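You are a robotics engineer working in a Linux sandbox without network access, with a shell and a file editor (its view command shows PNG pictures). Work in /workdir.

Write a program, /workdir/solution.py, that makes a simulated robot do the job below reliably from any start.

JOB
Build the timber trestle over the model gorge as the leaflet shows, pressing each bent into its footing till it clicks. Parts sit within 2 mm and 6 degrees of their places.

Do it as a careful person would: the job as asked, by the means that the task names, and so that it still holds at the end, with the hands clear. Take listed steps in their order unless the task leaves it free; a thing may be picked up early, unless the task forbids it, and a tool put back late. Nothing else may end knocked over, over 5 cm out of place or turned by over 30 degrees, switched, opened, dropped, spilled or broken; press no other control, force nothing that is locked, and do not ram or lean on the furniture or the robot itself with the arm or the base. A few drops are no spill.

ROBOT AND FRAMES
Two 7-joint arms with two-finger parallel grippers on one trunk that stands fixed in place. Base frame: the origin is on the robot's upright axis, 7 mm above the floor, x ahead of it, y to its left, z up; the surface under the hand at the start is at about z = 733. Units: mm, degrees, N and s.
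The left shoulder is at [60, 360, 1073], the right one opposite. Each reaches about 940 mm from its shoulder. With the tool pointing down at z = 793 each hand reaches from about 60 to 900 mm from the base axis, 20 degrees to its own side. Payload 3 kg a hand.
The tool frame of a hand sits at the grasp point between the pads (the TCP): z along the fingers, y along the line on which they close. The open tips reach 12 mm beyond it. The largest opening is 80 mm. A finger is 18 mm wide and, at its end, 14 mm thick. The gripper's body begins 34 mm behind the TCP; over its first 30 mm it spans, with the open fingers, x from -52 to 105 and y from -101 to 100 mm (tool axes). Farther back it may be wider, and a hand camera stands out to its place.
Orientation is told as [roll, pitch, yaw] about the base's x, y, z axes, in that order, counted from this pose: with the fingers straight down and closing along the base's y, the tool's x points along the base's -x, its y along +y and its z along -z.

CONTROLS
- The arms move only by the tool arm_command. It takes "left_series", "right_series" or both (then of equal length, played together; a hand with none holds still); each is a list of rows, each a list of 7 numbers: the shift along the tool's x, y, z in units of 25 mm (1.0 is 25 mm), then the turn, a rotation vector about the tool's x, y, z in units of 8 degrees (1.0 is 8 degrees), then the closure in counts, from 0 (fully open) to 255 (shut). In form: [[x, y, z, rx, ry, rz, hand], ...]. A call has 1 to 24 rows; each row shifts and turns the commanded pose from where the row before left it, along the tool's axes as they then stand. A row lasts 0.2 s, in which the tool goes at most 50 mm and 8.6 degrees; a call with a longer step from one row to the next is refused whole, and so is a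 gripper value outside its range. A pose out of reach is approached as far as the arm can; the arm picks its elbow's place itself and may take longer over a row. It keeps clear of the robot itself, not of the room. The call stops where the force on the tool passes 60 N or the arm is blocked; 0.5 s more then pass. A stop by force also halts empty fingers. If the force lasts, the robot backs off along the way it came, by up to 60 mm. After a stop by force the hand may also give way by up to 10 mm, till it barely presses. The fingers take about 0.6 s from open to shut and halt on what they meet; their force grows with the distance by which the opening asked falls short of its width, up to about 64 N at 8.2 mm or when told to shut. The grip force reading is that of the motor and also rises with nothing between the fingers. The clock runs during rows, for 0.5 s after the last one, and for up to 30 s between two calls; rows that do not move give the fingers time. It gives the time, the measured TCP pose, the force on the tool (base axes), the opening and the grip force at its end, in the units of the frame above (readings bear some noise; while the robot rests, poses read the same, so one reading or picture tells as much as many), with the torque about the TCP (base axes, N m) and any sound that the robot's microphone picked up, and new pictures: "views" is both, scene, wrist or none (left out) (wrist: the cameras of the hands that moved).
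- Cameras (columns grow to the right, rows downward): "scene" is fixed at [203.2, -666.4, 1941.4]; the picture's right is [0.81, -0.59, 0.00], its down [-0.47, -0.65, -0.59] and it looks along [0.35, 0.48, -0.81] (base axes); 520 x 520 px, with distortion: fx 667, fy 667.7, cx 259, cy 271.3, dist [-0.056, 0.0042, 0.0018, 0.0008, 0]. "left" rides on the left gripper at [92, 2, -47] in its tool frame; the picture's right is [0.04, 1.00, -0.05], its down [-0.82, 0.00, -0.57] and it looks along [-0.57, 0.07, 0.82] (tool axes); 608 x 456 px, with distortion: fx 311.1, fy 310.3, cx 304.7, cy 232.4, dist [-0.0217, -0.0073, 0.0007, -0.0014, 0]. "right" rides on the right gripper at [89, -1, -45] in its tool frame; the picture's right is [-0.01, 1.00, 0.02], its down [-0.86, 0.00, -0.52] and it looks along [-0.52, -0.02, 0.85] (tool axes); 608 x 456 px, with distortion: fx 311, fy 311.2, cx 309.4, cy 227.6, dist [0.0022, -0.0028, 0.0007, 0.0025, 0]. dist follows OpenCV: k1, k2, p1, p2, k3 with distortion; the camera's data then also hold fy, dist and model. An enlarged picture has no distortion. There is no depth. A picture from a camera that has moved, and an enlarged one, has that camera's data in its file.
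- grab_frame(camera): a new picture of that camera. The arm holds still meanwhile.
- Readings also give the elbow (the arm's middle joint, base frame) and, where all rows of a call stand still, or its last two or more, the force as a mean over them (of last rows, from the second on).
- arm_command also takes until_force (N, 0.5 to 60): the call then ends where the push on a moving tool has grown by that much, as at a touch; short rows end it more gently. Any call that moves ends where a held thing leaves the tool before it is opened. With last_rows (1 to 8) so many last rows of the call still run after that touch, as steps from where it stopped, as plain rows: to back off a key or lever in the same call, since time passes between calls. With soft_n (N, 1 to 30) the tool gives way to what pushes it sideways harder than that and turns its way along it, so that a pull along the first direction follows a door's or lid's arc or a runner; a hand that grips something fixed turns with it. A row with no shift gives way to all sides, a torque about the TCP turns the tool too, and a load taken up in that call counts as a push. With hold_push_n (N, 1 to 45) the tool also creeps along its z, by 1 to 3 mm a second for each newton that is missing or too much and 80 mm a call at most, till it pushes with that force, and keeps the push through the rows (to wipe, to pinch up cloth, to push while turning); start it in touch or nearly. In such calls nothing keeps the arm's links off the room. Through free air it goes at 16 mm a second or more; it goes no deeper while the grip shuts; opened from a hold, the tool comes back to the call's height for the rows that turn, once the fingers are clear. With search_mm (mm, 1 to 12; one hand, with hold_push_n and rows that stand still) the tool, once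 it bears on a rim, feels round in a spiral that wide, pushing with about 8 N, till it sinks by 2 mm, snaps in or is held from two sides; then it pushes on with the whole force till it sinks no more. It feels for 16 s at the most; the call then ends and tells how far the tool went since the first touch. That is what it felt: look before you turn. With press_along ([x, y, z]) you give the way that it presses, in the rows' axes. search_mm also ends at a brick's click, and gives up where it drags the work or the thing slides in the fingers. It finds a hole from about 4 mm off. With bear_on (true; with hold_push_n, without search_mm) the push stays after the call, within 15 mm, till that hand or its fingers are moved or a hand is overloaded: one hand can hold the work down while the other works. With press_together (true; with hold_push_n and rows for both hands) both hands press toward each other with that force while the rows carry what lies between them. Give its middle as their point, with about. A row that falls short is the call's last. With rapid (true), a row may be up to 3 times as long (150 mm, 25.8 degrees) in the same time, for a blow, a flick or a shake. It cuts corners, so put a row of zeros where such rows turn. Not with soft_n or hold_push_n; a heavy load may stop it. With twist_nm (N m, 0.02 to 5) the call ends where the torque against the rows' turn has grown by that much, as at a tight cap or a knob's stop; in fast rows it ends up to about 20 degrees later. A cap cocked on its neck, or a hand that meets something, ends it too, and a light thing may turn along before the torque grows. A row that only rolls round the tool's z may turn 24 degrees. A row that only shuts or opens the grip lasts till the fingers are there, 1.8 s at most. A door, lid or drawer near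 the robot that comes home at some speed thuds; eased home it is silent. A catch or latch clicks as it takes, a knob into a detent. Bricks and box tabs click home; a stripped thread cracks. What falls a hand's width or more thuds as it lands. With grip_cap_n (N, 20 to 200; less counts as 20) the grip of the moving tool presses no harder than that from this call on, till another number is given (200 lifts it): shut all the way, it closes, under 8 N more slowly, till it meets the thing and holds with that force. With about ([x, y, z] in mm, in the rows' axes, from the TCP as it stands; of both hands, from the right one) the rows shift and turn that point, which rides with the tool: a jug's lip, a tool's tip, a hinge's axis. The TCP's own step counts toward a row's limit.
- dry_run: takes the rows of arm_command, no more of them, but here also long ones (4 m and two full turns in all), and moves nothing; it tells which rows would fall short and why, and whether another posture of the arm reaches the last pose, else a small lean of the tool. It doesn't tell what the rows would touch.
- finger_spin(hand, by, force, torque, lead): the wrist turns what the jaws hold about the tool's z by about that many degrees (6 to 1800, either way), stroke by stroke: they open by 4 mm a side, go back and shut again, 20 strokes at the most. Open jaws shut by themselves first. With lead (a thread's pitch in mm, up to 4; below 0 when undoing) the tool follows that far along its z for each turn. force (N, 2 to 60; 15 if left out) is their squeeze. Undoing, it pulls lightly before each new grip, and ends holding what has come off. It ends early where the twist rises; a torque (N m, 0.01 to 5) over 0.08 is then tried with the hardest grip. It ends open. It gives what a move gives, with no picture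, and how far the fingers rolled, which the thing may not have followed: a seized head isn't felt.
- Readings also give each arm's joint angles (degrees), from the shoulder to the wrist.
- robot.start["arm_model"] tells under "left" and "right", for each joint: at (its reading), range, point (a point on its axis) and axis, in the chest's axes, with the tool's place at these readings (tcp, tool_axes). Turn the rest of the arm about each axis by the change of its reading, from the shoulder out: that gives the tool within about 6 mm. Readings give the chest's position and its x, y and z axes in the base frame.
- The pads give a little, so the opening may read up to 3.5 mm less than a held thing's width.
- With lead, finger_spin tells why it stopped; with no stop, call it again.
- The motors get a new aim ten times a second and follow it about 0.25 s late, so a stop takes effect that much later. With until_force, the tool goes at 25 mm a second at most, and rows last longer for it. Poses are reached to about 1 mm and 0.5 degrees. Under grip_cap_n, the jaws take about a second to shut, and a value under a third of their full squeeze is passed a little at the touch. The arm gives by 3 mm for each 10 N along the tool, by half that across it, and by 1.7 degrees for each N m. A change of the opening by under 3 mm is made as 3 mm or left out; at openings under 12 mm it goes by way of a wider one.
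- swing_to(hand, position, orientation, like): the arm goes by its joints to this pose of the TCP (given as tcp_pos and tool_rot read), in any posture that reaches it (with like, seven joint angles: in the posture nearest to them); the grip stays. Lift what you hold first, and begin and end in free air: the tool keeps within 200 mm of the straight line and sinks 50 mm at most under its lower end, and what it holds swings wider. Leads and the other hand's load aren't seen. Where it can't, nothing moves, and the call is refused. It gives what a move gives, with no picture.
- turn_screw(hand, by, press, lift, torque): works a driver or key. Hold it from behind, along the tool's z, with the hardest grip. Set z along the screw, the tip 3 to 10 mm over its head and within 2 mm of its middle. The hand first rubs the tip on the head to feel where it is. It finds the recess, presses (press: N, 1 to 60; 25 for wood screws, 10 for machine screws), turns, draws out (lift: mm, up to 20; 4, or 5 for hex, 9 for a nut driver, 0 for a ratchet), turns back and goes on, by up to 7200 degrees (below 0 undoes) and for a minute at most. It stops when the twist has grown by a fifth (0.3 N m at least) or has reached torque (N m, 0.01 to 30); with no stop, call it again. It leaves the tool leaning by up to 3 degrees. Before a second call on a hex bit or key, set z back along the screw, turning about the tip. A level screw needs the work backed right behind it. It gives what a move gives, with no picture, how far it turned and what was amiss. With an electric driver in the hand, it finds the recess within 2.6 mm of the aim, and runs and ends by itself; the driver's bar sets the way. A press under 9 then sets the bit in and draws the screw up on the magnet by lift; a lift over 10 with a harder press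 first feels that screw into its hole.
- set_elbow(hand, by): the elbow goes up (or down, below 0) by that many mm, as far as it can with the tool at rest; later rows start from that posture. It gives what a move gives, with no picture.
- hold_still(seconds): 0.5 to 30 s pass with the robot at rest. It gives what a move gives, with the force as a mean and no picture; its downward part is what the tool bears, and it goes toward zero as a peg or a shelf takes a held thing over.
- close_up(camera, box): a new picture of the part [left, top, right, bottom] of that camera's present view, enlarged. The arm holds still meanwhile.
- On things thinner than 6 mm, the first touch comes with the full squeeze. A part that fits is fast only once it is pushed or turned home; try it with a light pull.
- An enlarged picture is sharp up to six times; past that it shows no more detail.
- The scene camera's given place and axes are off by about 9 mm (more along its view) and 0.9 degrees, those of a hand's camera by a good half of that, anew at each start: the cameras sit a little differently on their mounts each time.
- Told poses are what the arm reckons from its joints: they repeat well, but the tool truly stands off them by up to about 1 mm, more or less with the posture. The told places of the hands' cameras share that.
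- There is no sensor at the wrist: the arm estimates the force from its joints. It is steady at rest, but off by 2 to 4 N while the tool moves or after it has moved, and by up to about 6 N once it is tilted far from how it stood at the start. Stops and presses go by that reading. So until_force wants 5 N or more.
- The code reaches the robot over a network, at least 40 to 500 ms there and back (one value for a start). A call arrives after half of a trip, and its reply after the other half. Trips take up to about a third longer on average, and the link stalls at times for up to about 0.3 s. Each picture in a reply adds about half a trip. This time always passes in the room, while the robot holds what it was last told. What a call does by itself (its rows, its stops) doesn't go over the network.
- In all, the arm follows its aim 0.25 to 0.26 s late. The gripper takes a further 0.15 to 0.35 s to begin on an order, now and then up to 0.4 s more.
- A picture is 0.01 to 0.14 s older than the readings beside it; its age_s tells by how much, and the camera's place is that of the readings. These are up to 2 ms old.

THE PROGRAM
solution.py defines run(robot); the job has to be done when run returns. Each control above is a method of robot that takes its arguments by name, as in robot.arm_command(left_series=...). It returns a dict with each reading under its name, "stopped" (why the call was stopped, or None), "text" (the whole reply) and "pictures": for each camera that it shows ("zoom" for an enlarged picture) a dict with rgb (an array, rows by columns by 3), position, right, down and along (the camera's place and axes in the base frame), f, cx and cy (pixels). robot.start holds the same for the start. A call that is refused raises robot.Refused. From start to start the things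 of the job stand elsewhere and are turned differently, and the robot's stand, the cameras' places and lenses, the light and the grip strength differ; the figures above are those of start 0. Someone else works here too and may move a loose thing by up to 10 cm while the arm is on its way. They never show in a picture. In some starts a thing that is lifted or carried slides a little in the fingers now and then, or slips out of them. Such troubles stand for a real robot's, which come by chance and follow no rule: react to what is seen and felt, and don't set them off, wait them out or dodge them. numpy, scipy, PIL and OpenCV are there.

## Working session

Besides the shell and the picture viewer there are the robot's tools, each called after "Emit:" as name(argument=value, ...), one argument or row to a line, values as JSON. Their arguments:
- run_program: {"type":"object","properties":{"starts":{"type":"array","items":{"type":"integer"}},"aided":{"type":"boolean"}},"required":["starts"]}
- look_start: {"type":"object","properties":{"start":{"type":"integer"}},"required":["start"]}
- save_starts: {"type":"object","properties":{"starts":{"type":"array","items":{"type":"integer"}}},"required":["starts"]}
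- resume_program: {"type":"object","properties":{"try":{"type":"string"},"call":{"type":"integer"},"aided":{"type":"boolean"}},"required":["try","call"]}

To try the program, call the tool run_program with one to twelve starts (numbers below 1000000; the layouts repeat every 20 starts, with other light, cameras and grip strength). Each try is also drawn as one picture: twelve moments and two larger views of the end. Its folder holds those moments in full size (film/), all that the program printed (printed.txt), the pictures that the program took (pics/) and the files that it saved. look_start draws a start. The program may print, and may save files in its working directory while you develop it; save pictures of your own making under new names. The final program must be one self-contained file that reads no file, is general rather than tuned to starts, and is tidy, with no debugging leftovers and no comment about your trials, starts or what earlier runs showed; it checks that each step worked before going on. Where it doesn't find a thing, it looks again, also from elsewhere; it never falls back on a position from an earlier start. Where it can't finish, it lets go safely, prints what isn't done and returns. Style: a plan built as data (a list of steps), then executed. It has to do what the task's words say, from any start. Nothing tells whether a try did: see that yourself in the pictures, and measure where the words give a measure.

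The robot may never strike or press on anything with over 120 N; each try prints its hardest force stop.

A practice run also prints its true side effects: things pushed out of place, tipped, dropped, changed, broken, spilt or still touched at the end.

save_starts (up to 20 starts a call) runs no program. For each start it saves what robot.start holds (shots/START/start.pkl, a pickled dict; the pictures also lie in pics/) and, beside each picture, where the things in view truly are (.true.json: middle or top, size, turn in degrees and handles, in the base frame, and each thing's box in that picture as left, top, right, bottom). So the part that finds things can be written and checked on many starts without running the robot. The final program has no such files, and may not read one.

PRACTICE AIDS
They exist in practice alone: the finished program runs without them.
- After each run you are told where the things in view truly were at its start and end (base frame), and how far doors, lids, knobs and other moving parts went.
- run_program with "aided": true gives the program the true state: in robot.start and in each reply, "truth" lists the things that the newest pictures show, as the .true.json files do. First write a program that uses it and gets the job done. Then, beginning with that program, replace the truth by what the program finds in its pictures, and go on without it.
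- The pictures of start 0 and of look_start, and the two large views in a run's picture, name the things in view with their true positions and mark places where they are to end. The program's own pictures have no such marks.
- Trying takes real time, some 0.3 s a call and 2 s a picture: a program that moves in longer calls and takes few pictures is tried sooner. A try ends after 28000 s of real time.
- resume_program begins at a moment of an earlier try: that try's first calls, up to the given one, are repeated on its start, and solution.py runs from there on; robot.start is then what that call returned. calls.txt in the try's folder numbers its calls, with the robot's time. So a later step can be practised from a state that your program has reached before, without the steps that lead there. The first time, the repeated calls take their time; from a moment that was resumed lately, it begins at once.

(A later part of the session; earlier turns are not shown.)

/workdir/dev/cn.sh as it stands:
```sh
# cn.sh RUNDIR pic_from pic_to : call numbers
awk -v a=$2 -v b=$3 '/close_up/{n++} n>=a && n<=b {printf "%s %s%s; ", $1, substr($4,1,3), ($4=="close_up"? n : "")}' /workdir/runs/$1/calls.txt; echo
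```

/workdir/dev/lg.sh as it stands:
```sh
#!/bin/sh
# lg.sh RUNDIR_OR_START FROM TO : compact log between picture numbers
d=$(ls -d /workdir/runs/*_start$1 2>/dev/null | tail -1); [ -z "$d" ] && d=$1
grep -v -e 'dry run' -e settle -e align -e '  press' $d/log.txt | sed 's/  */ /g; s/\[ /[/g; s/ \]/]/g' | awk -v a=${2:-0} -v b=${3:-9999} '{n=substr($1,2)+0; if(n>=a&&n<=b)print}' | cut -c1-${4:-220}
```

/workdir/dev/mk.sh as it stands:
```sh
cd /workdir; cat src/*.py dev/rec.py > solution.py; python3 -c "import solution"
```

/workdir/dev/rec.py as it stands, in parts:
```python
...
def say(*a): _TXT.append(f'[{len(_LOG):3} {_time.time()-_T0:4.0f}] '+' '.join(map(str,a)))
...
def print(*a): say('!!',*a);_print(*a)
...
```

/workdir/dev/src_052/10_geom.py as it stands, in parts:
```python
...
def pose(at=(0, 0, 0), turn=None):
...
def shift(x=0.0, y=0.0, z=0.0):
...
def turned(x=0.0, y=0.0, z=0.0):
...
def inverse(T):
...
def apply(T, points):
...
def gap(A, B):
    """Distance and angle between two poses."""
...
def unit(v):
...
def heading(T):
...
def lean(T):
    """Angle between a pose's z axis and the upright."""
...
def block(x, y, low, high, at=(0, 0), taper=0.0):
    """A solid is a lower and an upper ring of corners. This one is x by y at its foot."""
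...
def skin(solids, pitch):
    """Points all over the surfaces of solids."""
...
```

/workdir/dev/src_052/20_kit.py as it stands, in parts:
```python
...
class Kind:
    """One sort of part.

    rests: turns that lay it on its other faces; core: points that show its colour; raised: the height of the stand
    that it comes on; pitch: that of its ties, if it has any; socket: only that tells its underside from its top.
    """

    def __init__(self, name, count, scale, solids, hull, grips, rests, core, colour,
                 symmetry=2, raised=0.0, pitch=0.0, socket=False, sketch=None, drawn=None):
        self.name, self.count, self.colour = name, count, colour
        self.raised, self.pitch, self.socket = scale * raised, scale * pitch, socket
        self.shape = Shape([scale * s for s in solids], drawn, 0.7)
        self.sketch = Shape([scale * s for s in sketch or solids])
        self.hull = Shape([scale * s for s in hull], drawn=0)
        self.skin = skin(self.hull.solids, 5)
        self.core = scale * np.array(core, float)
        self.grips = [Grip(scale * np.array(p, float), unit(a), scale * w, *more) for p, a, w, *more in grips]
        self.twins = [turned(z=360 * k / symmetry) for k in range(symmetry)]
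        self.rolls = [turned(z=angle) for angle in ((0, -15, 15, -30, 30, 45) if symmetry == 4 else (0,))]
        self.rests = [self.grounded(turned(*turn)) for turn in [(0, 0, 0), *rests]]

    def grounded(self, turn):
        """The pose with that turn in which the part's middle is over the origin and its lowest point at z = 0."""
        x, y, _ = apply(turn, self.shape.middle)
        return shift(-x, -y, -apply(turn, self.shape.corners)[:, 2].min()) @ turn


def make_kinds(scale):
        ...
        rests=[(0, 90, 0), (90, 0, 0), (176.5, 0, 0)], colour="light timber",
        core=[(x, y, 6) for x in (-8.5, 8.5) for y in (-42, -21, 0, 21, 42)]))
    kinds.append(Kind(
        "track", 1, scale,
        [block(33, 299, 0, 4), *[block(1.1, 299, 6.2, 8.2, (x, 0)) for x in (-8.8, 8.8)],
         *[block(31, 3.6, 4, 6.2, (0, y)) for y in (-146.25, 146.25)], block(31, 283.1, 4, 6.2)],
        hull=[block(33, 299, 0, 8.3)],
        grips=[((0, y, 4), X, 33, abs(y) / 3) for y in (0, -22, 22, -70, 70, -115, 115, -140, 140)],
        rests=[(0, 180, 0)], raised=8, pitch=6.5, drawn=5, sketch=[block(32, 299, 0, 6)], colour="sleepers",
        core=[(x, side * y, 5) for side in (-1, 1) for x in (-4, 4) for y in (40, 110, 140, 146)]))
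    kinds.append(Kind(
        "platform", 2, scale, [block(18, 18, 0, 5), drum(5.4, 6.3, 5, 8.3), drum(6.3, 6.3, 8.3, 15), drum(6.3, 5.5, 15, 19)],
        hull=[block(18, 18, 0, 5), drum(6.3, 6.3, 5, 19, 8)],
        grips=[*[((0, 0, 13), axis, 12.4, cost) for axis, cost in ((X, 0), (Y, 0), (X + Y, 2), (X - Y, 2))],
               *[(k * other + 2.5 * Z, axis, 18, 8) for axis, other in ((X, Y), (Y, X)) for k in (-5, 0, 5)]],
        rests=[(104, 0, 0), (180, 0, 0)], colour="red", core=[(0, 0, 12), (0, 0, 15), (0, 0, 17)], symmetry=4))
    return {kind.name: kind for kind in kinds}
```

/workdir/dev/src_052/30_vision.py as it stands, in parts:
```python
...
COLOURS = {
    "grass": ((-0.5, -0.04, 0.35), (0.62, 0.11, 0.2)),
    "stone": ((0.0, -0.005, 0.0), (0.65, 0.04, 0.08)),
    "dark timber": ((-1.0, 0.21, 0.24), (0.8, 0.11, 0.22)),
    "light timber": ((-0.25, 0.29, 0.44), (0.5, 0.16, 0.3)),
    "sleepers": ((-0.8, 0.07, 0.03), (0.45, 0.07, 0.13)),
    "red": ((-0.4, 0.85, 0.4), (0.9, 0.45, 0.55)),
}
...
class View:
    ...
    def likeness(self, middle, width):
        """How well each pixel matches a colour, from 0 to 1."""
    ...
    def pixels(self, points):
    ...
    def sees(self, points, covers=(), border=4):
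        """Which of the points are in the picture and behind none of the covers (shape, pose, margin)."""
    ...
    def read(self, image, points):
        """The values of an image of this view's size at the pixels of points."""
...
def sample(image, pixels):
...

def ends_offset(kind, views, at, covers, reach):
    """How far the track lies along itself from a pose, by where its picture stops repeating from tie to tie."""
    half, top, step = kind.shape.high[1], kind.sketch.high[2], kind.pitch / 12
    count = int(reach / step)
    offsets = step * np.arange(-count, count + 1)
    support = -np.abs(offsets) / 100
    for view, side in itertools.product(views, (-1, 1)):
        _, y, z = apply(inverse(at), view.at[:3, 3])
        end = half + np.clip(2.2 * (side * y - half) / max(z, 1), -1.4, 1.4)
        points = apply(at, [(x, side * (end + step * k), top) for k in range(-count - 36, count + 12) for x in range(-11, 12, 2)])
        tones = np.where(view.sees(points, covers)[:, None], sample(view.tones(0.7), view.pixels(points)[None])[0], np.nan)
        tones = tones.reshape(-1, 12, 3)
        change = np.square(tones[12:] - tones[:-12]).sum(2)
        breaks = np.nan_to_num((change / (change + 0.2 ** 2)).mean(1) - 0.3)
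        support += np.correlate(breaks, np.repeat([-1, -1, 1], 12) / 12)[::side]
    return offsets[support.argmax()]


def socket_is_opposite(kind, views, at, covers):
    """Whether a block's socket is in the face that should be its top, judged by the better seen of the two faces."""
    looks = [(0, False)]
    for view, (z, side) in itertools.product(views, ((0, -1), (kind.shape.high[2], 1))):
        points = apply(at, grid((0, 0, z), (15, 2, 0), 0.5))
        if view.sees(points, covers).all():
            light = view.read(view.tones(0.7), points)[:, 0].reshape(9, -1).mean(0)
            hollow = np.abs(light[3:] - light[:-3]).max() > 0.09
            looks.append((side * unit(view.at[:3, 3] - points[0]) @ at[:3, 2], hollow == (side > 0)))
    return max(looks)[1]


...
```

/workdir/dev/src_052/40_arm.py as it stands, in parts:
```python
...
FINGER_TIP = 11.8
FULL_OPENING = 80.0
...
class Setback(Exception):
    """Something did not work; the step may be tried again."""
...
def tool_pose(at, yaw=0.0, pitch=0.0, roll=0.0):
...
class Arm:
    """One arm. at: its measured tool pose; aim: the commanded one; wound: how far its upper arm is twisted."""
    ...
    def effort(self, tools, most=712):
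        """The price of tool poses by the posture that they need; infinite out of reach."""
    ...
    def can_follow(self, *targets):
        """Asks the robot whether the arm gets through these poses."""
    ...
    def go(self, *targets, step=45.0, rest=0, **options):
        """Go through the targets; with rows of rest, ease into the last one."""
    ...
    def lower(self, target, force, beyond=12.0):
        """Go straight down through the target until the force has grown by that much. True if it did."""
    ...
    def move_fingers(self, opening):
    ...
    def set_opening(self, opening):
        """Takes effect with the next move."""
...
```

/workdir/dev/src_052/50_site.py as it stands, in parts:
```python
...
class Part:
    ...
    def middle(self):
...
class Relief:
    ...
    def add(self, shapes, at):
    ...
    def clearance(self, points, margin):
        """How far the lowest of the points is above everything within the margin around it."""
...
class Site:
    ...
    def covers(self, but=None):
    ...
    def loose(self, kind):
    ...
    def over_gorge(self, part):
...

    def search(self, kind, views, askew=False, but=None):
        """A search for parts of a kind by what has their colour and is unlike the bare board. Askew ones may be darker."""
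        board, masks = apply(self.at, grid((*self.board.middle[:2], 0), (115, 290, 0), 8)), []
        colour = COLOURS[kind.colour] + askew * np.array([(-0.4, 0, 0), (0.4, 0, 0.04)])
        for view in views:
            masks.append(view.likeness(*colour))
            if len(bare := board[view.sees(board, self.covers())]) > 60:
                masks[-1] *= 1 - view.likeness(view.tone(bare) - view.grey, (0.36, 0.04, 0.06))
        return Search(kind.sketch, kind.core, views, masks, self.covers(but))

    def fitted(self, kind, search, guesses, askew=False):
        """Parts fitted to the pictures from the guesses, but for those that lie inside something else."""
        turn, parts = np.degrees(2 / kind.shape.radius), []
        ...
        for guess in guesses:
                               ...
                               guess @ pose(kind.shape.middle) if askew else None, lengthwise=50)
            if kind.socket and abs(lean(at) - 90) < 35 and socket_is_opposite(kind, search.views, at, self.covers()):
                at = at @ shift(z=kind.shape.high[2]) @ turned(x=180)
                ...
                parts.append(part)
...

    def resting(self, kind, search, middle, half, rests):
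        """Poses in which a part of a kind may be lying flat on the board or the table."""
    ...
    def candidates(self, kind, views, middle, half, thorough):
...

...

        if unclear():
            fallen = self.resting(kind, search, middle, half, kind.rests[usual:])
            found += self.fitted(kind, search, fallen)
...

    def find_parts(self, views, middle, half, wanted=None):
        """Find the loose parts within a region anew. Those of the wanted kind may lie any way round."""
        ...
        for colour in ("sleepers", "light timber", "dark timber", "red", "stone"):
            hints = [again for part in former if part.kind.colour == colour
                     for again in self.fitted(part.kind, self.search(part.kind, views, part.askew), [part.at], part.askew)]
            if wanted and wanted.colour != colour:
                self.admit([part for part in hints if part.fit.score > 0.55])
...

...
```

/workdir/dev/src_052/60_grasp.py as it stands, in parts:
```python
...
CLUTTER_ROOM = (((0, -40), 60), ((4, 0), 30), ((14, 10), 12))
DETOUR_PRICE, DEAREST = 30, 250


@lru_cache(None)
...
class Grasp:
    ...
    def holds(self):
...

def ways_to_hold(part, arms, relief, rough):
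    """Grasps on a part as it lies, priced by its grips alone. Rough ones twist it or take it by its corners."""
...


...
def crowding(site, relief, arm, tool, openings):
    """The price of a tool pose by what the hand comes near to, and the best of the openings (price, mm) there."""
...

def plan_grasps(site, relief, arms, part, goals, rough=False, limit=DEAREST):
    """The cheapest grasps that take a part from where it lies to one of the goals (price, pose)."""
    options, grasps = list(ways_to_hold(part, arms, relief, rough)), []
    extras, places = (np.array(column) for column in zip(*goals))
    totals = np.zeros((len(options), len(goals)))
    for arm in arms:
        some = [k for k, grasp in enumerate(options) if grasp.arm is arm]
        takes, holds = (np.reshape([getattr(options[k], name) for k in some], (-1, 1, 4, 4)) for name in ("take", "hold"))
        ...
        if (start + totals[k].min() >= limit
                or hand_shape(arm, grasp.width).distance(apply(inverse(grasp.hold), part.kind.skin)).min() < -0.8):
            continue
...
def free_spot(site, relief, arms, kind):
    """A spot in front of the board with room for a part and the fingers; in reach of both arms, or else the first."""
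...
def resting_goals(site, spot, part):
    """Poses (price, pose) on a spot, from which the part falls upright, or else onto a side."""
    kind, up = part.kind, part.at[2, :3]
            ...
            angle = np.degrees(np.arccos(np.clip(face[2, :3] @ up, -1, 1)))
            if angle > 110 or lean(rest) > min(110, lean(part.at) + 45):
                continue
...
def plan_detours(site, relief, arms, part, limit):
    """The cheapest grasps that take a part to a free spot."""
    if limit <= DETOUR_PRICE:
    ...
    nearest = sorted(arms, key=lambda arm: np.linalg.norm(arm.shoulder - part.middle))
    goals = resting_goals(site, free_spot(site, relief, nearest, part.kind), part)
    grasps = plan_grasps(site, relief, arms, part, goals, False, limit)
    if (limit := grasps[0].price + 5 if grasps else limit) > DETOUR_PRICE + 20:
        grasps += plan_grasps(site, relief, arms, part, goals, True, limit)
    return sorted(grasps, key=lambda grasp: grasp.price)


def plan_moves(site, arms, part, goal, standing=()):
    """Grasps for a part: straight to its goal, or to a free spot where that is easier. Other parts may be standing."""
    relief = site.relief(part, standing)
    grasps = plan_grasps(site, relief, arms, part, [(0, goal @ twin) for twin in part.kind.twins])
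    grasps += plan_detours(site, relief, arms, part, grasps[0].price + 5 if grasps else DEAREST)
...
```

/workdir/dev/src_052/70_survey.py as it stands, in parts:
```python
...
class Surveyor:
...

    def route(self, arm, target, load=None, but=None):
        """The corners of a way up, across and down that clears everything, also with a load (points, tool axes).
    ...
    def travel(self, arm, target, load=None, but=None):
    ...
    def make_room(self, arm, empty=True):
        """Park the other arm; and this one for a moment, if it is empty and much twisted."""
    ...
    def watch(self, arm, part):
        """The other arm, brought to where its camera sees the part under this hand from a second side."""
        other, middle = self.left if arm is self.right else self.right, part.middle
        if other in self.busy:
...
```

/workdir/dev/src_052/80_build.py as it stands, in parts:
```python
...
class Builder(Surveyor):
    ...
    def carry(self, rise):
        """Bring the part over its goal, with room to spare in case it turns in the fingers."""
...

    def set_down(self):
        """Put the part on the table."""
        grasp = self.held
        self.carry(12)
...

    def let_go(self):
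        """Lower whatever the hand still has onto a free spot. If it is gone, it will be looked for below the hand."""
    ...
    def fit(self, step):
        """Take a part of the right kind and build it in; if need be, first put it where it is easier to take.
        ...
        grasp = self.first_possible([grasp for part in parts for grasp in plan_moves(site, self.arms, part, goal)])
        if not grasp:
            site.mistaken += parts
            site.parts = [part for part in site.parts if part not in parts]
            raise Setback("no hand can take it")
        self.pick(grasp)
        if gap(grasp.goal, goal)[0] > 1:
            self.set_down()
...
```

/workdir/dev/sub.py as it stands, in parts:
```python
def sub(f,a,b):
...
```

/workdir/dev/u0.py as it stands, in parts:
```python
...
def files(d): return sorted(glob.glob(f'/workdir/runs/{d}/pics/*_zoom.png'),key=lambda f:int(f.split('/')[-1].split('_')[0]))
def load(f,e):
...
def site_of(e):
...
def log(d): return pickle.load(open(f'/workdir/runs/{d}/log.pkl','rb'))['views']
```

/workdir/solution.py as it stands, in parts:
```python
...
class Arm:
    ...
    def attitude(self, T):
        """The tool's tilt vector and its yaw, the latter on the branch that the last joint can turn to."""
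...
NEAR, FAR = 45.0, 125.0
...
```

```bash
cd /workdir && cat dev/sub.py && grep -n "say(" src/80_build.py | cut -c1-170 && python3 - <<'E'
exec(open('/workdir/dev/sub.py').read())
sub('20','''    rests: turns that lay it on its other faces; core: points that show its colour; raised: the height of the stand
    that it comes on; pitch: that of its ties, if it has any; socket: only that tells its underside from its top.
''','''    rests: turns that lay it on its other faces; core: points that show its colour; raised: the height of the stand
    that it comes on; pitch: that of its ties, if it has any; socket: only that tells its underside from its top;
    underside: its colour there, if that is another.
''')
sub('20','''socket=False, sketch=None, drawn=None):
        self.name, self.count, self.colour = name, count, colour
''','''socket=False, underside=None, sketch=None, drawn=None):
        self.name, self.count, self.colour, self.underside = name, count, colour, underside or colour
''')
sub('20','''        rests=[(0, 180, 0)], raised=8, pitch=6.5, drawn=5, sketch=[block(32, 299, 0, 6)], colour="sleepers",
''','''        rests=[(0, 180, 0)], raised=8, pitch=6.5, drawn=5, sketch=[block(32, 299, 0, 6)], colour="sleepers", underside="brown",
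''')
sub('30','''    "red": (''','''    "brown": ((-0.68, 0.14, 0.17), (0.5, 0.08, 0.14)),
    "red": (''')
sub('30','''        points = apply(at, [(x, side * (end + step * k), top) for k in range(-count - 36, count + 12) for x in range(-11, 12, 2)])
        tones = np.where(view.sees(points, covers)[:, None], sample(view.tones(0.7), view.pixels(points)[None])[0], np.nan)
        tones = tones.reshape(-1, 12, 3)
''','''        tones = tones_across(kind, view, at, covers, side * (end + step * np.arange(-count - 36, count + 12)))
''')
sub('30','''    half, top, step = kind.shape.high[1], kind.sketch.high[2], kind.pitch / 12
''','''    half, step = kind.shape.high[1], kind.pitch / 12
''')
sub('30','''def ends_offset(''','''def tones_across(kind, view, at, covers, stations):
    """For each station along the track, the tones across the face that it shows to the camera; nan where hidden."""
    face = kind.sketch.high[2] * (apply(inverse(at), view.at[:3, 3])[2] > 0)
    points = apply(at, [(x, y, face) for y in stations for x in range(-11, 12, 2)])
    tones = np.where(view.sees(points, covers)[:, None], sample(view.tones(0.7), view.pixels(points)[None])[0], np.nan)
    return tones.reshape(len(stations), -1, 3)


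def ends_offset(''')
sub('30','''def socket_is_opposite(''','''def ties_are_opposite(kind, views, at, covers):
    """Whether the track is plain where its ties should be, or has them where it should be plain."""
    votes = 0
    for view in views:
        light = tones_across(kind, view, at, covers, kind.pitch * np.arange(-22, 22, 0.25))[..., 0].mean(1)
        ribbing = np.abs(light[2:-2] - light[:-4]) - np.abs(light[4:] - light[:-4])
        votes += unit(apply(inverse(at), view.at[:3, 3]))[2] * (np.sum(ribbing > 0.005) - 0.3 * np.isfinite(ribbing).sum())
    return votes < -15


def socket_is_opposite(''')
sub('50','''    def search(self, kind, views, askew=False, but=None):
        """A search for parts of a kind by what has their colour and is unlike the bare board. Askew ones may be darker."""
''','''    def search(self, kind, views, fallen=False, askew=False, but=None):
        """A search for parts of a kind by what has their colour and is unlike the bare board.

        Fallen ones may show their underside; askew ones may also be darker.
        """
''')
sub('50','''        colour = COLOURS[kind.colour] + askew * np.array([(-0.4, 0, 0), (0.4, 0, 0.04)])
''','''        colours = [COLOURS[name] + askew * np.array([(-0.4, 0, 0), (0.4, 0, 0.04)])
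                   for name in {kind.colour, kind.underside if fallen or askew else kind.colour}]
''')
sub('50','masks.append(view.likeness(*colour))','masks.append(np.max([view.likeness(*colour) for colour in colours], 0))')
sub('50','''            if kind.socket and abs(''','''            if kind.pitch and ties_are_opposite(kind, search.views, at, self.covers()):
                continue
            if kind.socket and abs(''')
sub('50','''            fallen = self.resting(''','''            search = self.search(kind, views, fallen=True)
            fallen = self.resting(''')
sub('50','''            hints = [again for part in former if part.kind.colour == colour
                     for again in self.fitted(part.kind, self.search(part.kind, views, part.askew), [part.at], part.askew)]
''','''            hints = [again for part in former if part.kind.colour == colour for again in self.fitted(
                part.kind, self.search(part.kind, views, lean(part.at) > 90, part.askew), [part.at], part.askew)]
''')
sub('60','def ways_to_hold(part, arms, relief, rough):','def ways_to_hold(part, arms, relief, rough=False):')
sub('60','''def plan_grasps(site, relief, arms, part, goals, rough=False, limit=DEAREST):
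    """The cheapest grasps that take a part from where it lies to one of the goals (price, pose)."""
    options, grasps = list(ways_to_hold(part, arms, relief, rough)), []
''','''def plan_grasps(site, relief, ways, goals, limit=DEAREST):
    """The cheapest of the ways to hold a part that take it from where it is to one of the goals (price, pose)."""
    options, grasps = list(ways), []
''')
sub('60','''    for arm in arms:
        some =''','''    for arm in {grasp.arm for grasp in options}:
        some =''')
sub('60','inverse(grasp.hold), part.kind.skin)).min() < -0.8','inverse(grasp.hold), grasp.part.kind.skin)).min() < -0.8')
sub('60','''falls upright, or else onto a side."""''','''falls upright, or else onto a side; the track, onto its top."""''')
sub('60','''            if angle > 110 or lean(rest) > min(110, lean(part.at) + 45):''','''            if angle > 110 or (lean(rest) > min(110, lean(part.at) + 45) and not kind.pitch):''')
sub('60','''    """The cheapest grasps that take a part to a free spot."""''','''    """The cheapest grasps that take a part to a free spot, or hold an overturned track on end for the other hand."""''')
sub('60','''    goals = resting_goals(site, free_spot(site, relief, nearest, part.kind), part)
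    grasps = plan_grasps(site, relief, arms, part, goals, False, limit)
    if (limit := grasps[0].price + 5 if grasps else limit) > DETOUR_PRICE + 20:
        grasps += plan_grasps(site, relief, arms, part, goals, True, limit)
''','''    spot = free_spot(site, relief, nearest, part.kind)
    goals = resting_goals(site, spot, part)
    grasps = plan_grasps(site, relief, ways_to_hold(part, arms, relief), goals, limit)
    if (limit := grasps[0].price + 5 if grasps else limit) > DETOUR_PRICE + 20:
        grasps += plan_grasps(site, relief, ways_to_hold(part, arms, relief, rough=True), goals, limit)
    for arm in arms if part.kind.pitch and lean(part.at) > 110 else ():
        on_end = shift(spot[0], 0, site.table + HANDOVER_HEIGHT) @ turned(x=90 * arm.side)
        goals = [(DETOUR_PRICE, on_end @ twin) for twin in part.kind.twins]
        grasps += plan_grasps(site, relief, ways_to_hold(part, [arm], relief), goals, limit)
''')
sub('60','plan_grasps(site, relief, arms, part, [(0, goal @ twin)','plan_grasps(site, relief, ways_to_hold(part, arms, relief), [(0, goal @ twin)')
sub('60','''DETOUR_PRICE, DEAREST = 30, 250
''','''DETOUR_PRICE, DEAREST = 30, 250
HANDOVER_HEIGHT = 220.0
''')
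sub('80','''    def set_down(self):
        """Put the part on the table."""
''','''    def hand_over(self):
        """Hold the part on end, for the other hand to take it from its far side."""
        site, giver, part = self.site, self.held.arm, self.held.part
        self.carry(0)
        taker, relief, back = self.other(giver), site.relief(part), shift(z=-100)
        spot = pose(free_spot(site, relief, [taker, giver], part.kind) + (0, 0, FINGER_TIP), site.at[:3, :3])
        ways = [way for way in ways_to_hold(part, [taker], relief) if gap(way.take, giver.at)[0] > 55]
        for grasp in plan_grasps(site, relief, ways, [(0, spot @ twin) for twin in part.kind.twins]):
            corners = self.route(taker, grasp.take @ back, but=part)
            if corners and taker.can_follow(*corners, grasp.take):
                break
        else:
            raise Setback("the other hand cannot get to it")
        self.busy.add(taker)
        taker.set_opening(FULL_OPENING)
        taker.go(*corners, rest=1)
        if taker.go(grasp.take, step=5, rest=2, until_force=9):
            taker.move_fingers(0)
        if grasp.holds():
            self.held = grasp
        spare = self.other(self.held.arm)
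        spare.move_fingers(FULL_OPENING)
        spare.go(spare.aim @ back, step=20)
        if spare is taker:
            raise Setback("the other hand did not get hold of it")

    def set_down(self):
        """Put the part on the table; by way of the other hand, if its goal is in the air."""
        if self.held.goal[2, 3] > self.site.table + HANDOVER_HEIGHT - 1:
            self.hand_over()
''')
sub('70','''    def route(self''','''    def other(self, arm):
        return self.left if arm is self.right else self.right

    def route(self''')
sub('70','other, middle = self.left if arm is self.right else self.right, part.middle','other, middle = self.other(arm), part.middle')
E
sh dev/final.sh
cat > dev/u3.py <<'E'
from u0 import *
import time
V=log('053_start132');F=files('052_start132')
eL=[e for e in V if e['arm']=='left' and e['opening']>70][-1]
S=site_of(V[-1]);k=S.kinds['track']
for ns,h in (((152,153,154),270),((155,156,157),190)):
    vs=[load(F[n-1],eL) for n in ns];t=time.time()
    r=S.find_parts(vs,S.loose(k)[0].middle,(h,h),k)
    for p in r: print(p.kind.name,p.middle,lean(p.at),p.fit.score,p.tint,p.askew,time.time()-t)
E
cd dev; python3 u3.py
```

```text
def sub(f,a,b):
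    import glob
    f=glob.glob('/workdir/src/%s*.py'%f)[0] if f.isdigit() else f
    s=open(f).read();assert s.count(a)==1,(f,s.count(a),a);open(f,'w').write(s.replace(a,b))
def between_(f,a,b,new):
    "replace from the start of a up to (not including) b"
    import glob
    f=glob.glob('/workdir/src/%s*.py'%f)[0] if f.isdigit() else f
    s=open(f).read();assert s.count(a)==1,(f,s.count(a),a);i=s.index(a);j=s.index(b,i+1) if b else len(s);open(f,'w').write(s[:i]+new+s[j:])
25:                say('  GRASP', grasp.part.kind.name, grasp.arm.name, round(grasp.price), 'rough' * grasp.rough, 'from', grasp.part.middle.round(), round(lean(grasp.par
27:            say('     dry run failed', round(grasp.price))
44:                say('   pregrasp', rise, fit.values[:6], round(fit.score, 2))
64:        say('   closed', apply(inverse(take), arm.at[:3, 3]), arm.opening, round(grasp.width, 1), arm.force)
94:            say('     opened', round(opening, 1), arm.opening)
107:        say('   set down', grasp.arm.at[:3, 3] - grasp.put[:3, 3], grasp.arm.opening)
149:            say('   hidden', fit.counts)
158:                    say('     slid', k, round(fit.score, 2))
159:        say('   in hand', (D := inverse(arm.at) @ at @ grasp.hold)[:3, 3], spin_of(D), np.round(fit.scores, 2), fit.counts, 'off', at[:3, 3] - grasp.goal[:3, 3], spin
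191:            say('   touch', arm.at[:3, 3] - target[:3, 3], spin_of(arm.at @ inverse(target)), arm.force, len(self.clicks))
194:                say('   again', arm.at[:3, 3] - target[:3, 3], spin_of(arm.at @ inverse(target)), arm.force, len(self.clicks))
223:        say('   CHECK', fit.values[:6], np.round(fit.scores, 2), np.round(misfit, 2), round(tint, 2))
299:        say('STEP', step)
308:                    say('   CREPT', self.site.drift)
319:        say('gorge', self.site.at[:3, 3], heading(self.site.at), self.site.scale, [round(s.weight ** .5, 2) for s in self.sightings])
unused ['_', '__str__', 'run']
undefined []
lines 2197 long []
track [490.01  -2.83 737.31] 179.98625884933963 0.9753429736744531 0.9224339035468372 False 2.9567456245422363
platform [565.71 -71.45 743.2 ] 0.36695402768659935 0.7966581502299438 0.9122793562710285 False 2.956976890563965
track [490.06  -3.15 736.87] 179.85238051403653 0.97719846129084 0.9332610480487347 False 2.8885715007781982
platform [565.41 -71.49 743.08] 0.4274807260790985 0.8110853432282004 0.8605778776109219 False 2.888756275177002
```

```bash
cd /workdir && python3 - <<'E'
exec(open('/workdir/dev/sub.py').read())
sub('80','''        if grasp.holds():
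            self.held = grasp
''','''        say('   HANDOVER', giver.at[:3, 3], giver.attitude(giver.at), giver.force, taker.at[:3, 3], taker.attitude(taker.at), taker.force, taker.opening, grasp.hold[:3, 3], round(grasp.price), gap(taker.at, grasp.take))
        if grasp.holds():
            self.held = grasp
''')
E
sh dev/mk.sh && cat dev/rs.py >> solution.py && cat >> solution.py <<'E'
def _hook(b):
    b.site.loose(b.site.kinds['track'])[0].doubt=FAR
RS=('053_start132',182,'fit the track in the middle',2,_hook)
E
python3 -c "import solution"
```

```text
(no output)
```

Emit:
resume_program(
  try="052_start132",
  call=587,
  aided=true,
)

```text
start 132: the program ran to its end; ended at 2863 s after 524 calls; force stops 0; side effects: tr track was dropped, not set down; picture: runs/054_start132/film.png
truly, at the start (base frame, mm): stone abutment middle [809.0, 71.0, 756.0], turned -105.0 degrees; fire barrel platform middle [687.0, 297.0, 756.0], turned -56.0 degrees; stone abutment middle [806.0, -124.0, 756.0], turned 73.0 degrees; fire barrel platform middle [566.0, -73.0, 743.0], turned -81.0 degrees; stringer span middle [636.0, -126.0, 753.0], turned -87.0 degrees; stringer span middle [690.0, -123.0, 753.0], turned -87.0 degrees; stringer span middle [743.0, -120.0, 753.0], turned -87.0 degrees; bridge track middle [649.0, 103.0, 759.0], turned -87.0 degrees; short trestle bent middle [616.0, 355.0, 766.0], turned 85.0 degrees; medium trestle bent middle [749.0, 345.0, 776.0], turned 87.0 degrees; tall trestle bent middle [640.0, 285.0, 782.0], turned 93.0 degrees; medium trestle bent middle [720.0, 387.0, 776.0], turned 112.0 degrees; short trestle bent middle [638.0, 327.0, 766.0], turned 93.0 degrees; model gorge middle [727.0, 108.0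, 780.0], turned -87.0 degrees; instant glue bottle middle [734.0, 533.0, 793.0], turned 112.0 degrees; trestle board middle [706.0, 107.0, 745.0], turned -87.0 degrees
truly, at the end (base frame, mm): stone abutment middle [720.0, 237.0, 817.0], turned 94.0 degrees; fire barrel platform middle [687.0, 297.0, 756.0], turned -56.0 degrees; stone abutment middle [734.0, -21.0, 817.0], turned 92.0 degrees; fire barrel platform middle [540.0, -78.0, 743.0], turned -70.0 degrees; stringer span middle [721.0, 201.0, 831.0], turned -87.0 degrees; stringer span middle [727.0, 108.0, 831.0], turned -87.0 degrees; stringer span middle [732.0, 15.0, 831.0], turned -86.0 degrees; bridge track middle [576.0, 41.0, 745.0], turned 93.0 degrees; short trestle bent middle [732.0, 15.0, 809.0], turned 93.0 degrees; medium trestle bent middle [730.0, 62.0, 800.0], turned 93.0 degrees; tall trestle bent middle [727.0, 108.0, 794.0], turned 93.0 degrees; medium trestle bent middle [724.0, 154.0, 800.0], turned 93.0 degrees; short trestle bent middle [722.0, 201.0, 809.0], turned 93.0 degrees
Setback (fit the track in the middle): stopped in row 11 (left hand): the held thing left the tool; the commanded pose is now the measured one.
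Setback (fit the track in the middle): no hand can take it.
Setback (fit the track in the middle): no hand can take it.
Setback (fit the track in the middle): no hand can take it.
Setback (fit the track in the middle): no hand can take it.
Setback (fit the track in the middle): no hand can take it.
Setback (fit the track in the middle): no hand can take it.
Setback (fit the track in the middle): no hand can take it.
Setback (fit the track in the middle): no hand can take it.
Setback (fit the track in the middle): no hand can take it.
Setback (fit the track in the middle): no hand can take it.
Setback (fit the track in the middle): no hand can take it.
Setback (fit the track in the middle): no hand can take it.
FAILED it was not possible to fit the track in the middle
```

```bash
cd /workdir && sh dev/lg.sh 132 0 40 300 | head -50
```

```text
[0 867] STEP fit the track in the middle
[3 881] found track[490, -3, 737]L180:0.98 platf[565, -71, 743]L0:0.72
[6 897] found track[490, -3, 737]L180:0.98 platf[565, -71, 743]L0:0.77
[6 901] GRASP track left 65 from [490. -3. 737.] 180 [40. 6. -81.] [-50. 0. -90.] 31 12 to [490. 0. 954.] 90
[7 904] pregrasp 50 [0.24 -1.55 0.12 -0.01 0. -0.] 1.0
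[7 909] closed [0.21 -0.34 0.2] 29.8 30.7 [0.5 2. 0.9]
[7 933] HANDOVER [490.2 9. 968.9] [-49.9 0.13 -89.73] [0. 1.9 -1.8] [491.1 -7.9 1035.9] [50. 0.42 89.98] [-1.5 -0.6 1.] 30.0 [0. 68.95 8.3] 47 (np.float64(1.2389053044631364), np.float64(0.07628868885622223))
[7 946] unwind left [332. 470. 1071.] [-59. -57. 32. 159. 27. 75. -47.] [-23. -49. 1. 161. 1. 68. -23.] None []
[7 964] set down [0.2 -0.24 -4.04] 30.0
[7 965] opened 31.3 31.0
[7 966] opened 35.7 35.9
[10 982] found track[491, 2, 737]L0:0.71 platf[567, -72, 742]L0:0.78
[10 988] GRASP track left 15 from [491. 2. 737.] 0 [0. -0. -85.] [0. 0. -87.] 31 12 to [726. 107. 833.] 0
[11 992] pregrasp 50 [0.01 -0.04 0.21 0.01 0. -0.03] 0.83
[11 999] closed [-0.3 -0.45 -0.39] 29.6 30.7 [-0.6 2.9 2.4]
[11 1004] ** MOVE left stopped in row 11 (left hand): the held thing left the tool; the commanded pose is now the measured one heard: thud [608.7 47.3 874.4] [726.89 99.96 872.01] [0. 0. -86.68] [0.6 2.1 0.5] 16.7 [9.1, 30.9, 21.9, 108.5, -16.0, 43.8, -46.2] []
[11 1004] !! Setback (fit the track in the middle): stopped in row 11 (left hand): the held thing left the tool; the commanded pose is now the measured one.
[13 1015] board [0.14 1.09 0.] 0.02 0.89
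[16 1041] found track[576, 42, 745]L23:0.75 platf[686, 296, 757]L0:0.69 platf[540, -78, 743]L1:0.78
[19 1071] found track[576, 42, 744]L26:0.78 platf[540, -77, 743]L1:0.79
[19 1072] !! Setback (fit the track in the middle): no hand can take it.
[21 1087] board [0.12 1.01 0.] 0.02 0.91
[27 1128] found track[577, 41, 745]L26:0.88 platf[541, -78, 742]L1:0.78 platf[687, 297, 757]L0:0.79
[30 1161] found track[576, 40, 745]L27:0.64 platf[541, -78, 742]L1:0.83
[30 1162] !! Setback (fit the track in the middle): no hand can take it.
[32 1180] board [0.36 1.07 0.] 0.03 0.87
[38 1224] found track[577, 41, 745]L26:0.88 platf[541, -78, 742]L1:0.78 platf[687, 297, 756]L1:0.79
```

View /workdir/runs/054_start132/film.png

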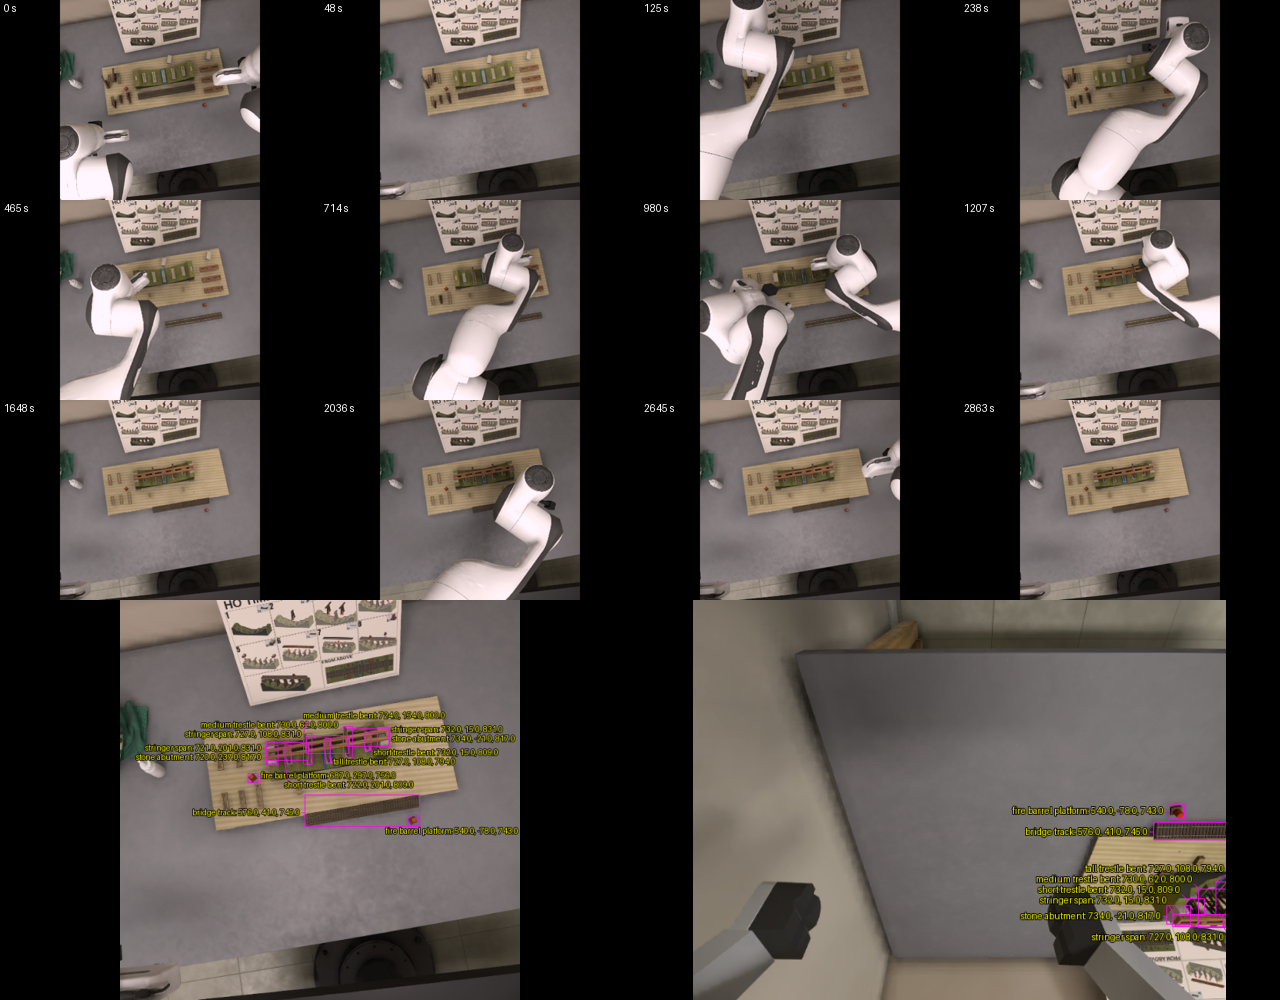

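```bash
cd /workdir
python3 - <<'E'
exec(open('/workdir/dev/sub.py').read())
sub('60','''def plan_moves(''','''def plan_drags(site, arms, part):
    """Ways (arm, from, to) to draw a part by its top along a free path to where it has more room; the best first."""
    relief, points = site.relief(part), apply(part.at, part.kind.skin)
    top = points[np.linalg.norm((points - part.middle)[:, :2], axis=1) < 10, 2].max()
    floor, drags = min(relief.clearance(points, 0), 0) - 1, []
    for azimuth in heading(site.at) + np.arange(0, 360, 30):
        way = apply(turned(z=azimuth), (DRAG_LENGTH, 0, 0))
        if min(relief.clearance(points + share * way, 0) for share in np.linspace(0.2, 1, 9)) < floor:
            continue
        cramped = sum(min(relief.clearance(some + way, margin), 0) < floor for margin in (4, 10, 16, 22)
                      for some in np.array_split(points[np.argsort(part.kind.skin[:, 1])], 6))
        for arm, yaw in itertools.product(arms, range(0, 360, 45)):
            tool = tool_pose((*part.middle[:2], top + FINGER_TIP), azimuth + yaw)
            ends = tool, pose(way) @ tool
            price = sum(arm.effort(T) + crowding(site, relief, arm, T, [(0, 0)])[0] for T in ends)
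            drags.append((price + 5 * cramped + 4 * abs(np.sin(np.radians(yaw))) + way[0] / 20, arm, *ends))
    return [drag[1:] for drag in sorted(drags, key=lambda drag: drag[0]) if drag[0] < DEAREST]


def plan_moves(''')
sub('60','HANDOVER_HEIGHT = 220.0\n','HANDOVER_HEIGHT = 220.0\nDRAG_LENGTH = 40.0\n')
sub('80','''    def let_go(self):''','''    def draw_clear(self, part):
        """Set the shut fingers on a part that lies too awkwardly to be gripped, and draw it aside. True if that was done."""
        for arm, start, end in [] if self.site.over_gorge(part) else plan_drags(self.site, self.arms, part):
            self.make_room(arm)
            if arm.can_follow(shift(z=100) @ start, start, end):
                part.sure = False
                arm.set_opening(0)
                self.travel(arm, shift(z=15) @ start)
                if touched := arm.lower(start, 6):
                    arm.go(shift(z=arm.aim[2, 3] - start[2, 3]) @ end, step=1.8, hold_push_n=7)
                    say('   DRAG', start[:3, 3], end[:3, 3], arm.at[:3, 3], arm.attitude(arm.at), arm.force)
                    arm.aim, part.at = arm.at, end @ inverse(start) @ part.at
                arm.go(shift(z=45) @ arm.aim, step=12)
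                return touched
        return False

    def let_go(self):''')
sub('80','''        if not grasp:
            site.mistaken += parts
            site.parts = [part for part in site.parts if part not in parts]
            raise Setback("no hand can take it")
''','''        if not grasp:
            if not any(map(self.draw_clear, parts)):
                site.mistaken += parts
                site.parts = [part for part in site.parts if part not in parts]
            raise Setback("no hand could take it as it lay")
''')
E
sh dev/final.sh; cat > dev/u4.py <<'E'
from u0 import *
import time
V=log('054_start132');e=V[19];S=site_of(e);k=S.kinds['track'];tr=S.loose(k)[0]
class R: pass
R.start=pickle.load(open('/workdir/shots/0/start.pkl','rb'))
arms=[Arm(R,n,[]) for n in ('left','right')]
t=time.time();print(tr.middle,lean(tr.at))
for a,s,e in plan_drags(S,arms,tr)[:6]: print(a.name,s[:3,3],e[:3,3],a.attitude(s))
print(time.time()-t)
E
cd dev; python3 u4.py; cd ..; head -3 runs/054_start132/calls.txt; wc -l runs/054_start132/calls.txt; sh dev/cn.sh 054_start132 160 161
```

```text
unused ['_', '__str__', 'run']
undefined []
lines 2233 long []
1 0.3 s dry_run
2 3.7 s arm_command
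3 5.5 s swing_to
1111 runs/054_start132/calls.txt
658 clo160; 659 arm; 660 arm; 661 arm; 662 arm; 663 arm; 664 dry; 665 arm; 666 arm; 667 dry; 668 arm; 669 clo161; 670 dry; 671 arm; Traceback (most recent call last):
  File "/workdir/dev/u4.py", line 3, in <module>
    V=log('054_start132');e=V[19];S=site_of(e);k=S.kinds['track'];tr=S.loose(k)[0]
                                                                     ~~~~~~~~~~^^^
IndexError: list index out of range
```

```bash
cd /workdir/dev && sed -i 's/e=V\[19\]/e=V[18]/' u4.py && python3 u4.py; cd ..; sh dev/mk.sh && cat dev/rs.py >> solution.py && cat >> solution.py <<'E'
def _hook(b):
    b.site.loose(b.site.kinds['track'])[0].askew=True
RS=('054_start132',19,'fit the track in the middle',2,_hook)
E
python3 -c "import solution"
```

```text
[576.41  41.71 745.29] 23.062743856052062
left [576.41  41.71 764.99] [554.44  75.14 764.99] [  0.     0.   -56.68]
left [576.41  41.71 764.99] [554.44  75.14 764.99] [  0.     0.   -11.68]
right [576.41  41.71 764.99] [554.44  75.14 764.99] [  0.     0.   123.32]
right [576.41  41.71 764.99] [554.44  75.14 764.99] [ 0.    0.   33.32]
right [576.41  41.71 764.99] [554.44  75.14 764.99] [ 0.    0.   78.32]
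right [576.41  41.71 764.99] [554.44  75.14 764.99] [  0.     0.   -56.68]
0.6812644004821777
```

```bash
cd /workdir && tail -4 solution.py && python3 -c "import solution"
```

```text
_run=_resume
def _hook(b):
    b.site.loose(b.site.kinds['track'])[0].askew=True
RS=('054_start132',19,'fit the track in the middle',2,_hook)
```

Emit:
resume_program(
  try="054_start132",
  call=666,
  aided=true,
)

```text
start 132: the program ran to its end; ended at 1867 s after 125 calls; force stops 0; side effects: none; picture: runs/055_start132/film.png
truly, at the start (base frame, mm): stone abutment middle [809.0, 71.0, 756.0], turned -105.0 degrees; fire barrel platform middle [687.0, 297.0, 756.0], turned -56.0 degrees; stone abutment middle [806.0, -124.0, 756.0], turned 73.0 degrees; fire barrel platform middle [566.0, -73.0, 743.0], turned -81.0 degrees; stringer span middle [636.0, -126.0, 753.0], turned -87.0 degrees; stringer span middle [690.0, -123.0, 753.0], turned -87.0 degrees; stringer span middle [743.0, -120.0, 753.0], turned -87.0 degrees; bridge track middle [649.0, 103.0, 759.0], turned -87.0 degrees; short trestle bent middle [616.0, 355.0, 766.0], turned 85.0 degrees; medium trestle bent middle [749.0, 345.0, 776.0], turned 87.0 degrees; tall trestle bent middle [640.0, 285.0, 782.0], turned 93.0 degrees; medium trestle bent middle [720.0, 387.0, 776.0], turned 112.0 degrees; short trestle bent middle [638.0, 327.0, 766.0], turned 93.0 degrees; model gorge middle [727.0, 108.0, 780.0], turned -87.0 degrees; instant glue bottle middle [734.0, 533.0, 793.0], turned 112.0 degrees; trestle board middle [706.0, 107.0, 745.0], turned -87.0 degrees
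truly, at the end (base frame, mm): stone abutment middle [720.0, 237.0, 817.0], turned 94.0 degrees; fire barrel platform middle [687.0, 297.0, 756.0], turned -56.0 degrees; stone abutment middle [734.0, -21.0, 817.0], turned 92.0 degrees; fire barrel platform middle [540.0, -78.0, 743.0], turned -70.0 degrees; stringer span middle [727.0, 108.0, 831.0], turned -87.0 degrees; stringer span middle [733.0, 15.0, 831.0], turned -87.0 degrees; bridge track middle [727.0, 107.0, 838.0], turned 93.0 degrees; short trestle bent middle [732.0, 15.0, 809.0], turned 93.0 degrees; medium trestle bent middle [730.0, 62.0, 800.0], turned 93.0 degrees; tall trestle bent middle [727.0, 108.0, 794.0], turned 93.0 degrees; medium trestle bent middle [724.0, 155.0, 800.0], turned 93.0 degrees; short trestle bent middle [722.0, 201.0, 809.0], turned 93.0 degrees
Setback (fit the track in the middle): no hand could take it as it lay.
Setback (fit the track in the middle): no hand could take it as it lay.
Setback (fit the track in the middle): it slipped in the fingers.
done
```

```bash
cd /workdir && sh dev/lg.sh 132 0 60 260 | head -60
```

```text
[0 1293] STEP fit the track in the middle
[3 1328] found track[576, 42, 745]L27:0.81 platf[540, -78, 743]L1:0.80
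[3 1365] ** MOVE left None [555.7 73.5 753.6] [553.99 75.61 764.4] [0. 0. -56.68] [0.6 -1.2 6.7] 0.0 [18.1, 37.1, 10.6, 119.5, -15.1, 24.6, -16.3] []
[3 1365] DRAG [575.96 42.18 765.18] [553.99 75.61 765.18] [555.7 73.5 753.6] [-0.14 0.03 -56.6] [0.6 -1.2 6.7]
[3 1366] !! Setback (fit the track in the middle): no hand could take it as it lay.
[5 1378] board [0.18 0.98 0.] 0.02 0.89
[8 1398] found track[561, 61, 738]L0:0.83 platf[540, -77, 743]L1:0.76
[8 1423] DRAG [560.83 60.77 753.41] [538.86 94.2 753.41] [539.7 91.3 753.8] [-0.06 0.08 -56.5] [1.1 -1.1 7.]
[8 1425] !! Setback (fit the track in the middle): no hand could take it as it lay.
[10 1438] board [0.29 0.98 -0.] 0.03 0.9
[13 1457] found track[543, 89, 738]L0:0.83 platf[540, -77, 743]L1:0.81
[13 1459] GRASP track left 9 from [543. 89. 738.] 0 [0. -0. -87.] [-0. -0. -87.] 31 12 to [726. 107. 833.] 0
[14 1464] pregrasp 50 [-0.01 0.05 -0.02 0.01 0. 0.] 0.94
[14 1473] closed [0.55 0.29 0.02] 29.6 30.7 [-0.7 2.5 0.1]
[14 1481] !! Setback (fit the track in the middle): it slipped in the fingers.
[14 1500] opened 27.9 27.6
[14 1503] opened 35.7 35.5
[16 1516] board [0.27 0.87 0.] 0.0 0.9
[19 1549] found track[530, 101, 748]L4:0.76
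[19 1561] GRASP track left 4 from [530. 101. 748.] 4 [-0. 0. -0.] [4. 0. -87.] 31 12 to [726. 107. 833.] 0
[20 1568] pregrasp 50 [0.05 0. -0.09 0. 0. -0.01] 0.96
[20 1575] closed [-0.41 0.11 -0.46] 29.6 30.7 [-0.2 2.1 -0.6]
[20 1586] watcher [-333.45 -248.06 355.01] [22.2 -19.45 29.91]
[23 1598] in hand [4.67 0.18 0.7] [-1.21 0.06 0.01] [0.64 0.74 0.74] [401, 96, 199] off [0.06 4.94 23.98] [-0.08 -1.35 -0.01]
[26 1614] in hand [-0.31 0.05 -0.44] [0.06 -0.02 -0.01] [0.68 0.67 0.84] [413, 112, 199] off [-0.13 -0.45 4.64] [0.03 -0.09 -0.]
[26 1624] touch [0.45 -0.33 0.56] [0.02 -0.14 0.07] [-0.7 1.7 1.5] 0
[29 1636] in hand [-0.08 -0.29 0.06] [0.08 0.04 -0.01] [0.65 0.6 0.84] [413, 108, 199] off [0.08 -0.32 0.27] [0.08 -0.02 0.01]
[29 1654] opened 30.9 30.8
[29 1659] opened 35.7 35.7
[29 1662] STEP check the track in the middle
[29 1662] CREPT [0.54 1.1 0. -0. 0. 0.03]
[32 1670] CHECK [-0.03 0.49 0.01 0. -0.05 0.] [0.66 0.67 0.84] [0.32 0.42 0.19] 0.8
[32 1670] !! done
[32 1679] cpu 69.646638312 MB 330 most wound [23.4, 11.5]
```

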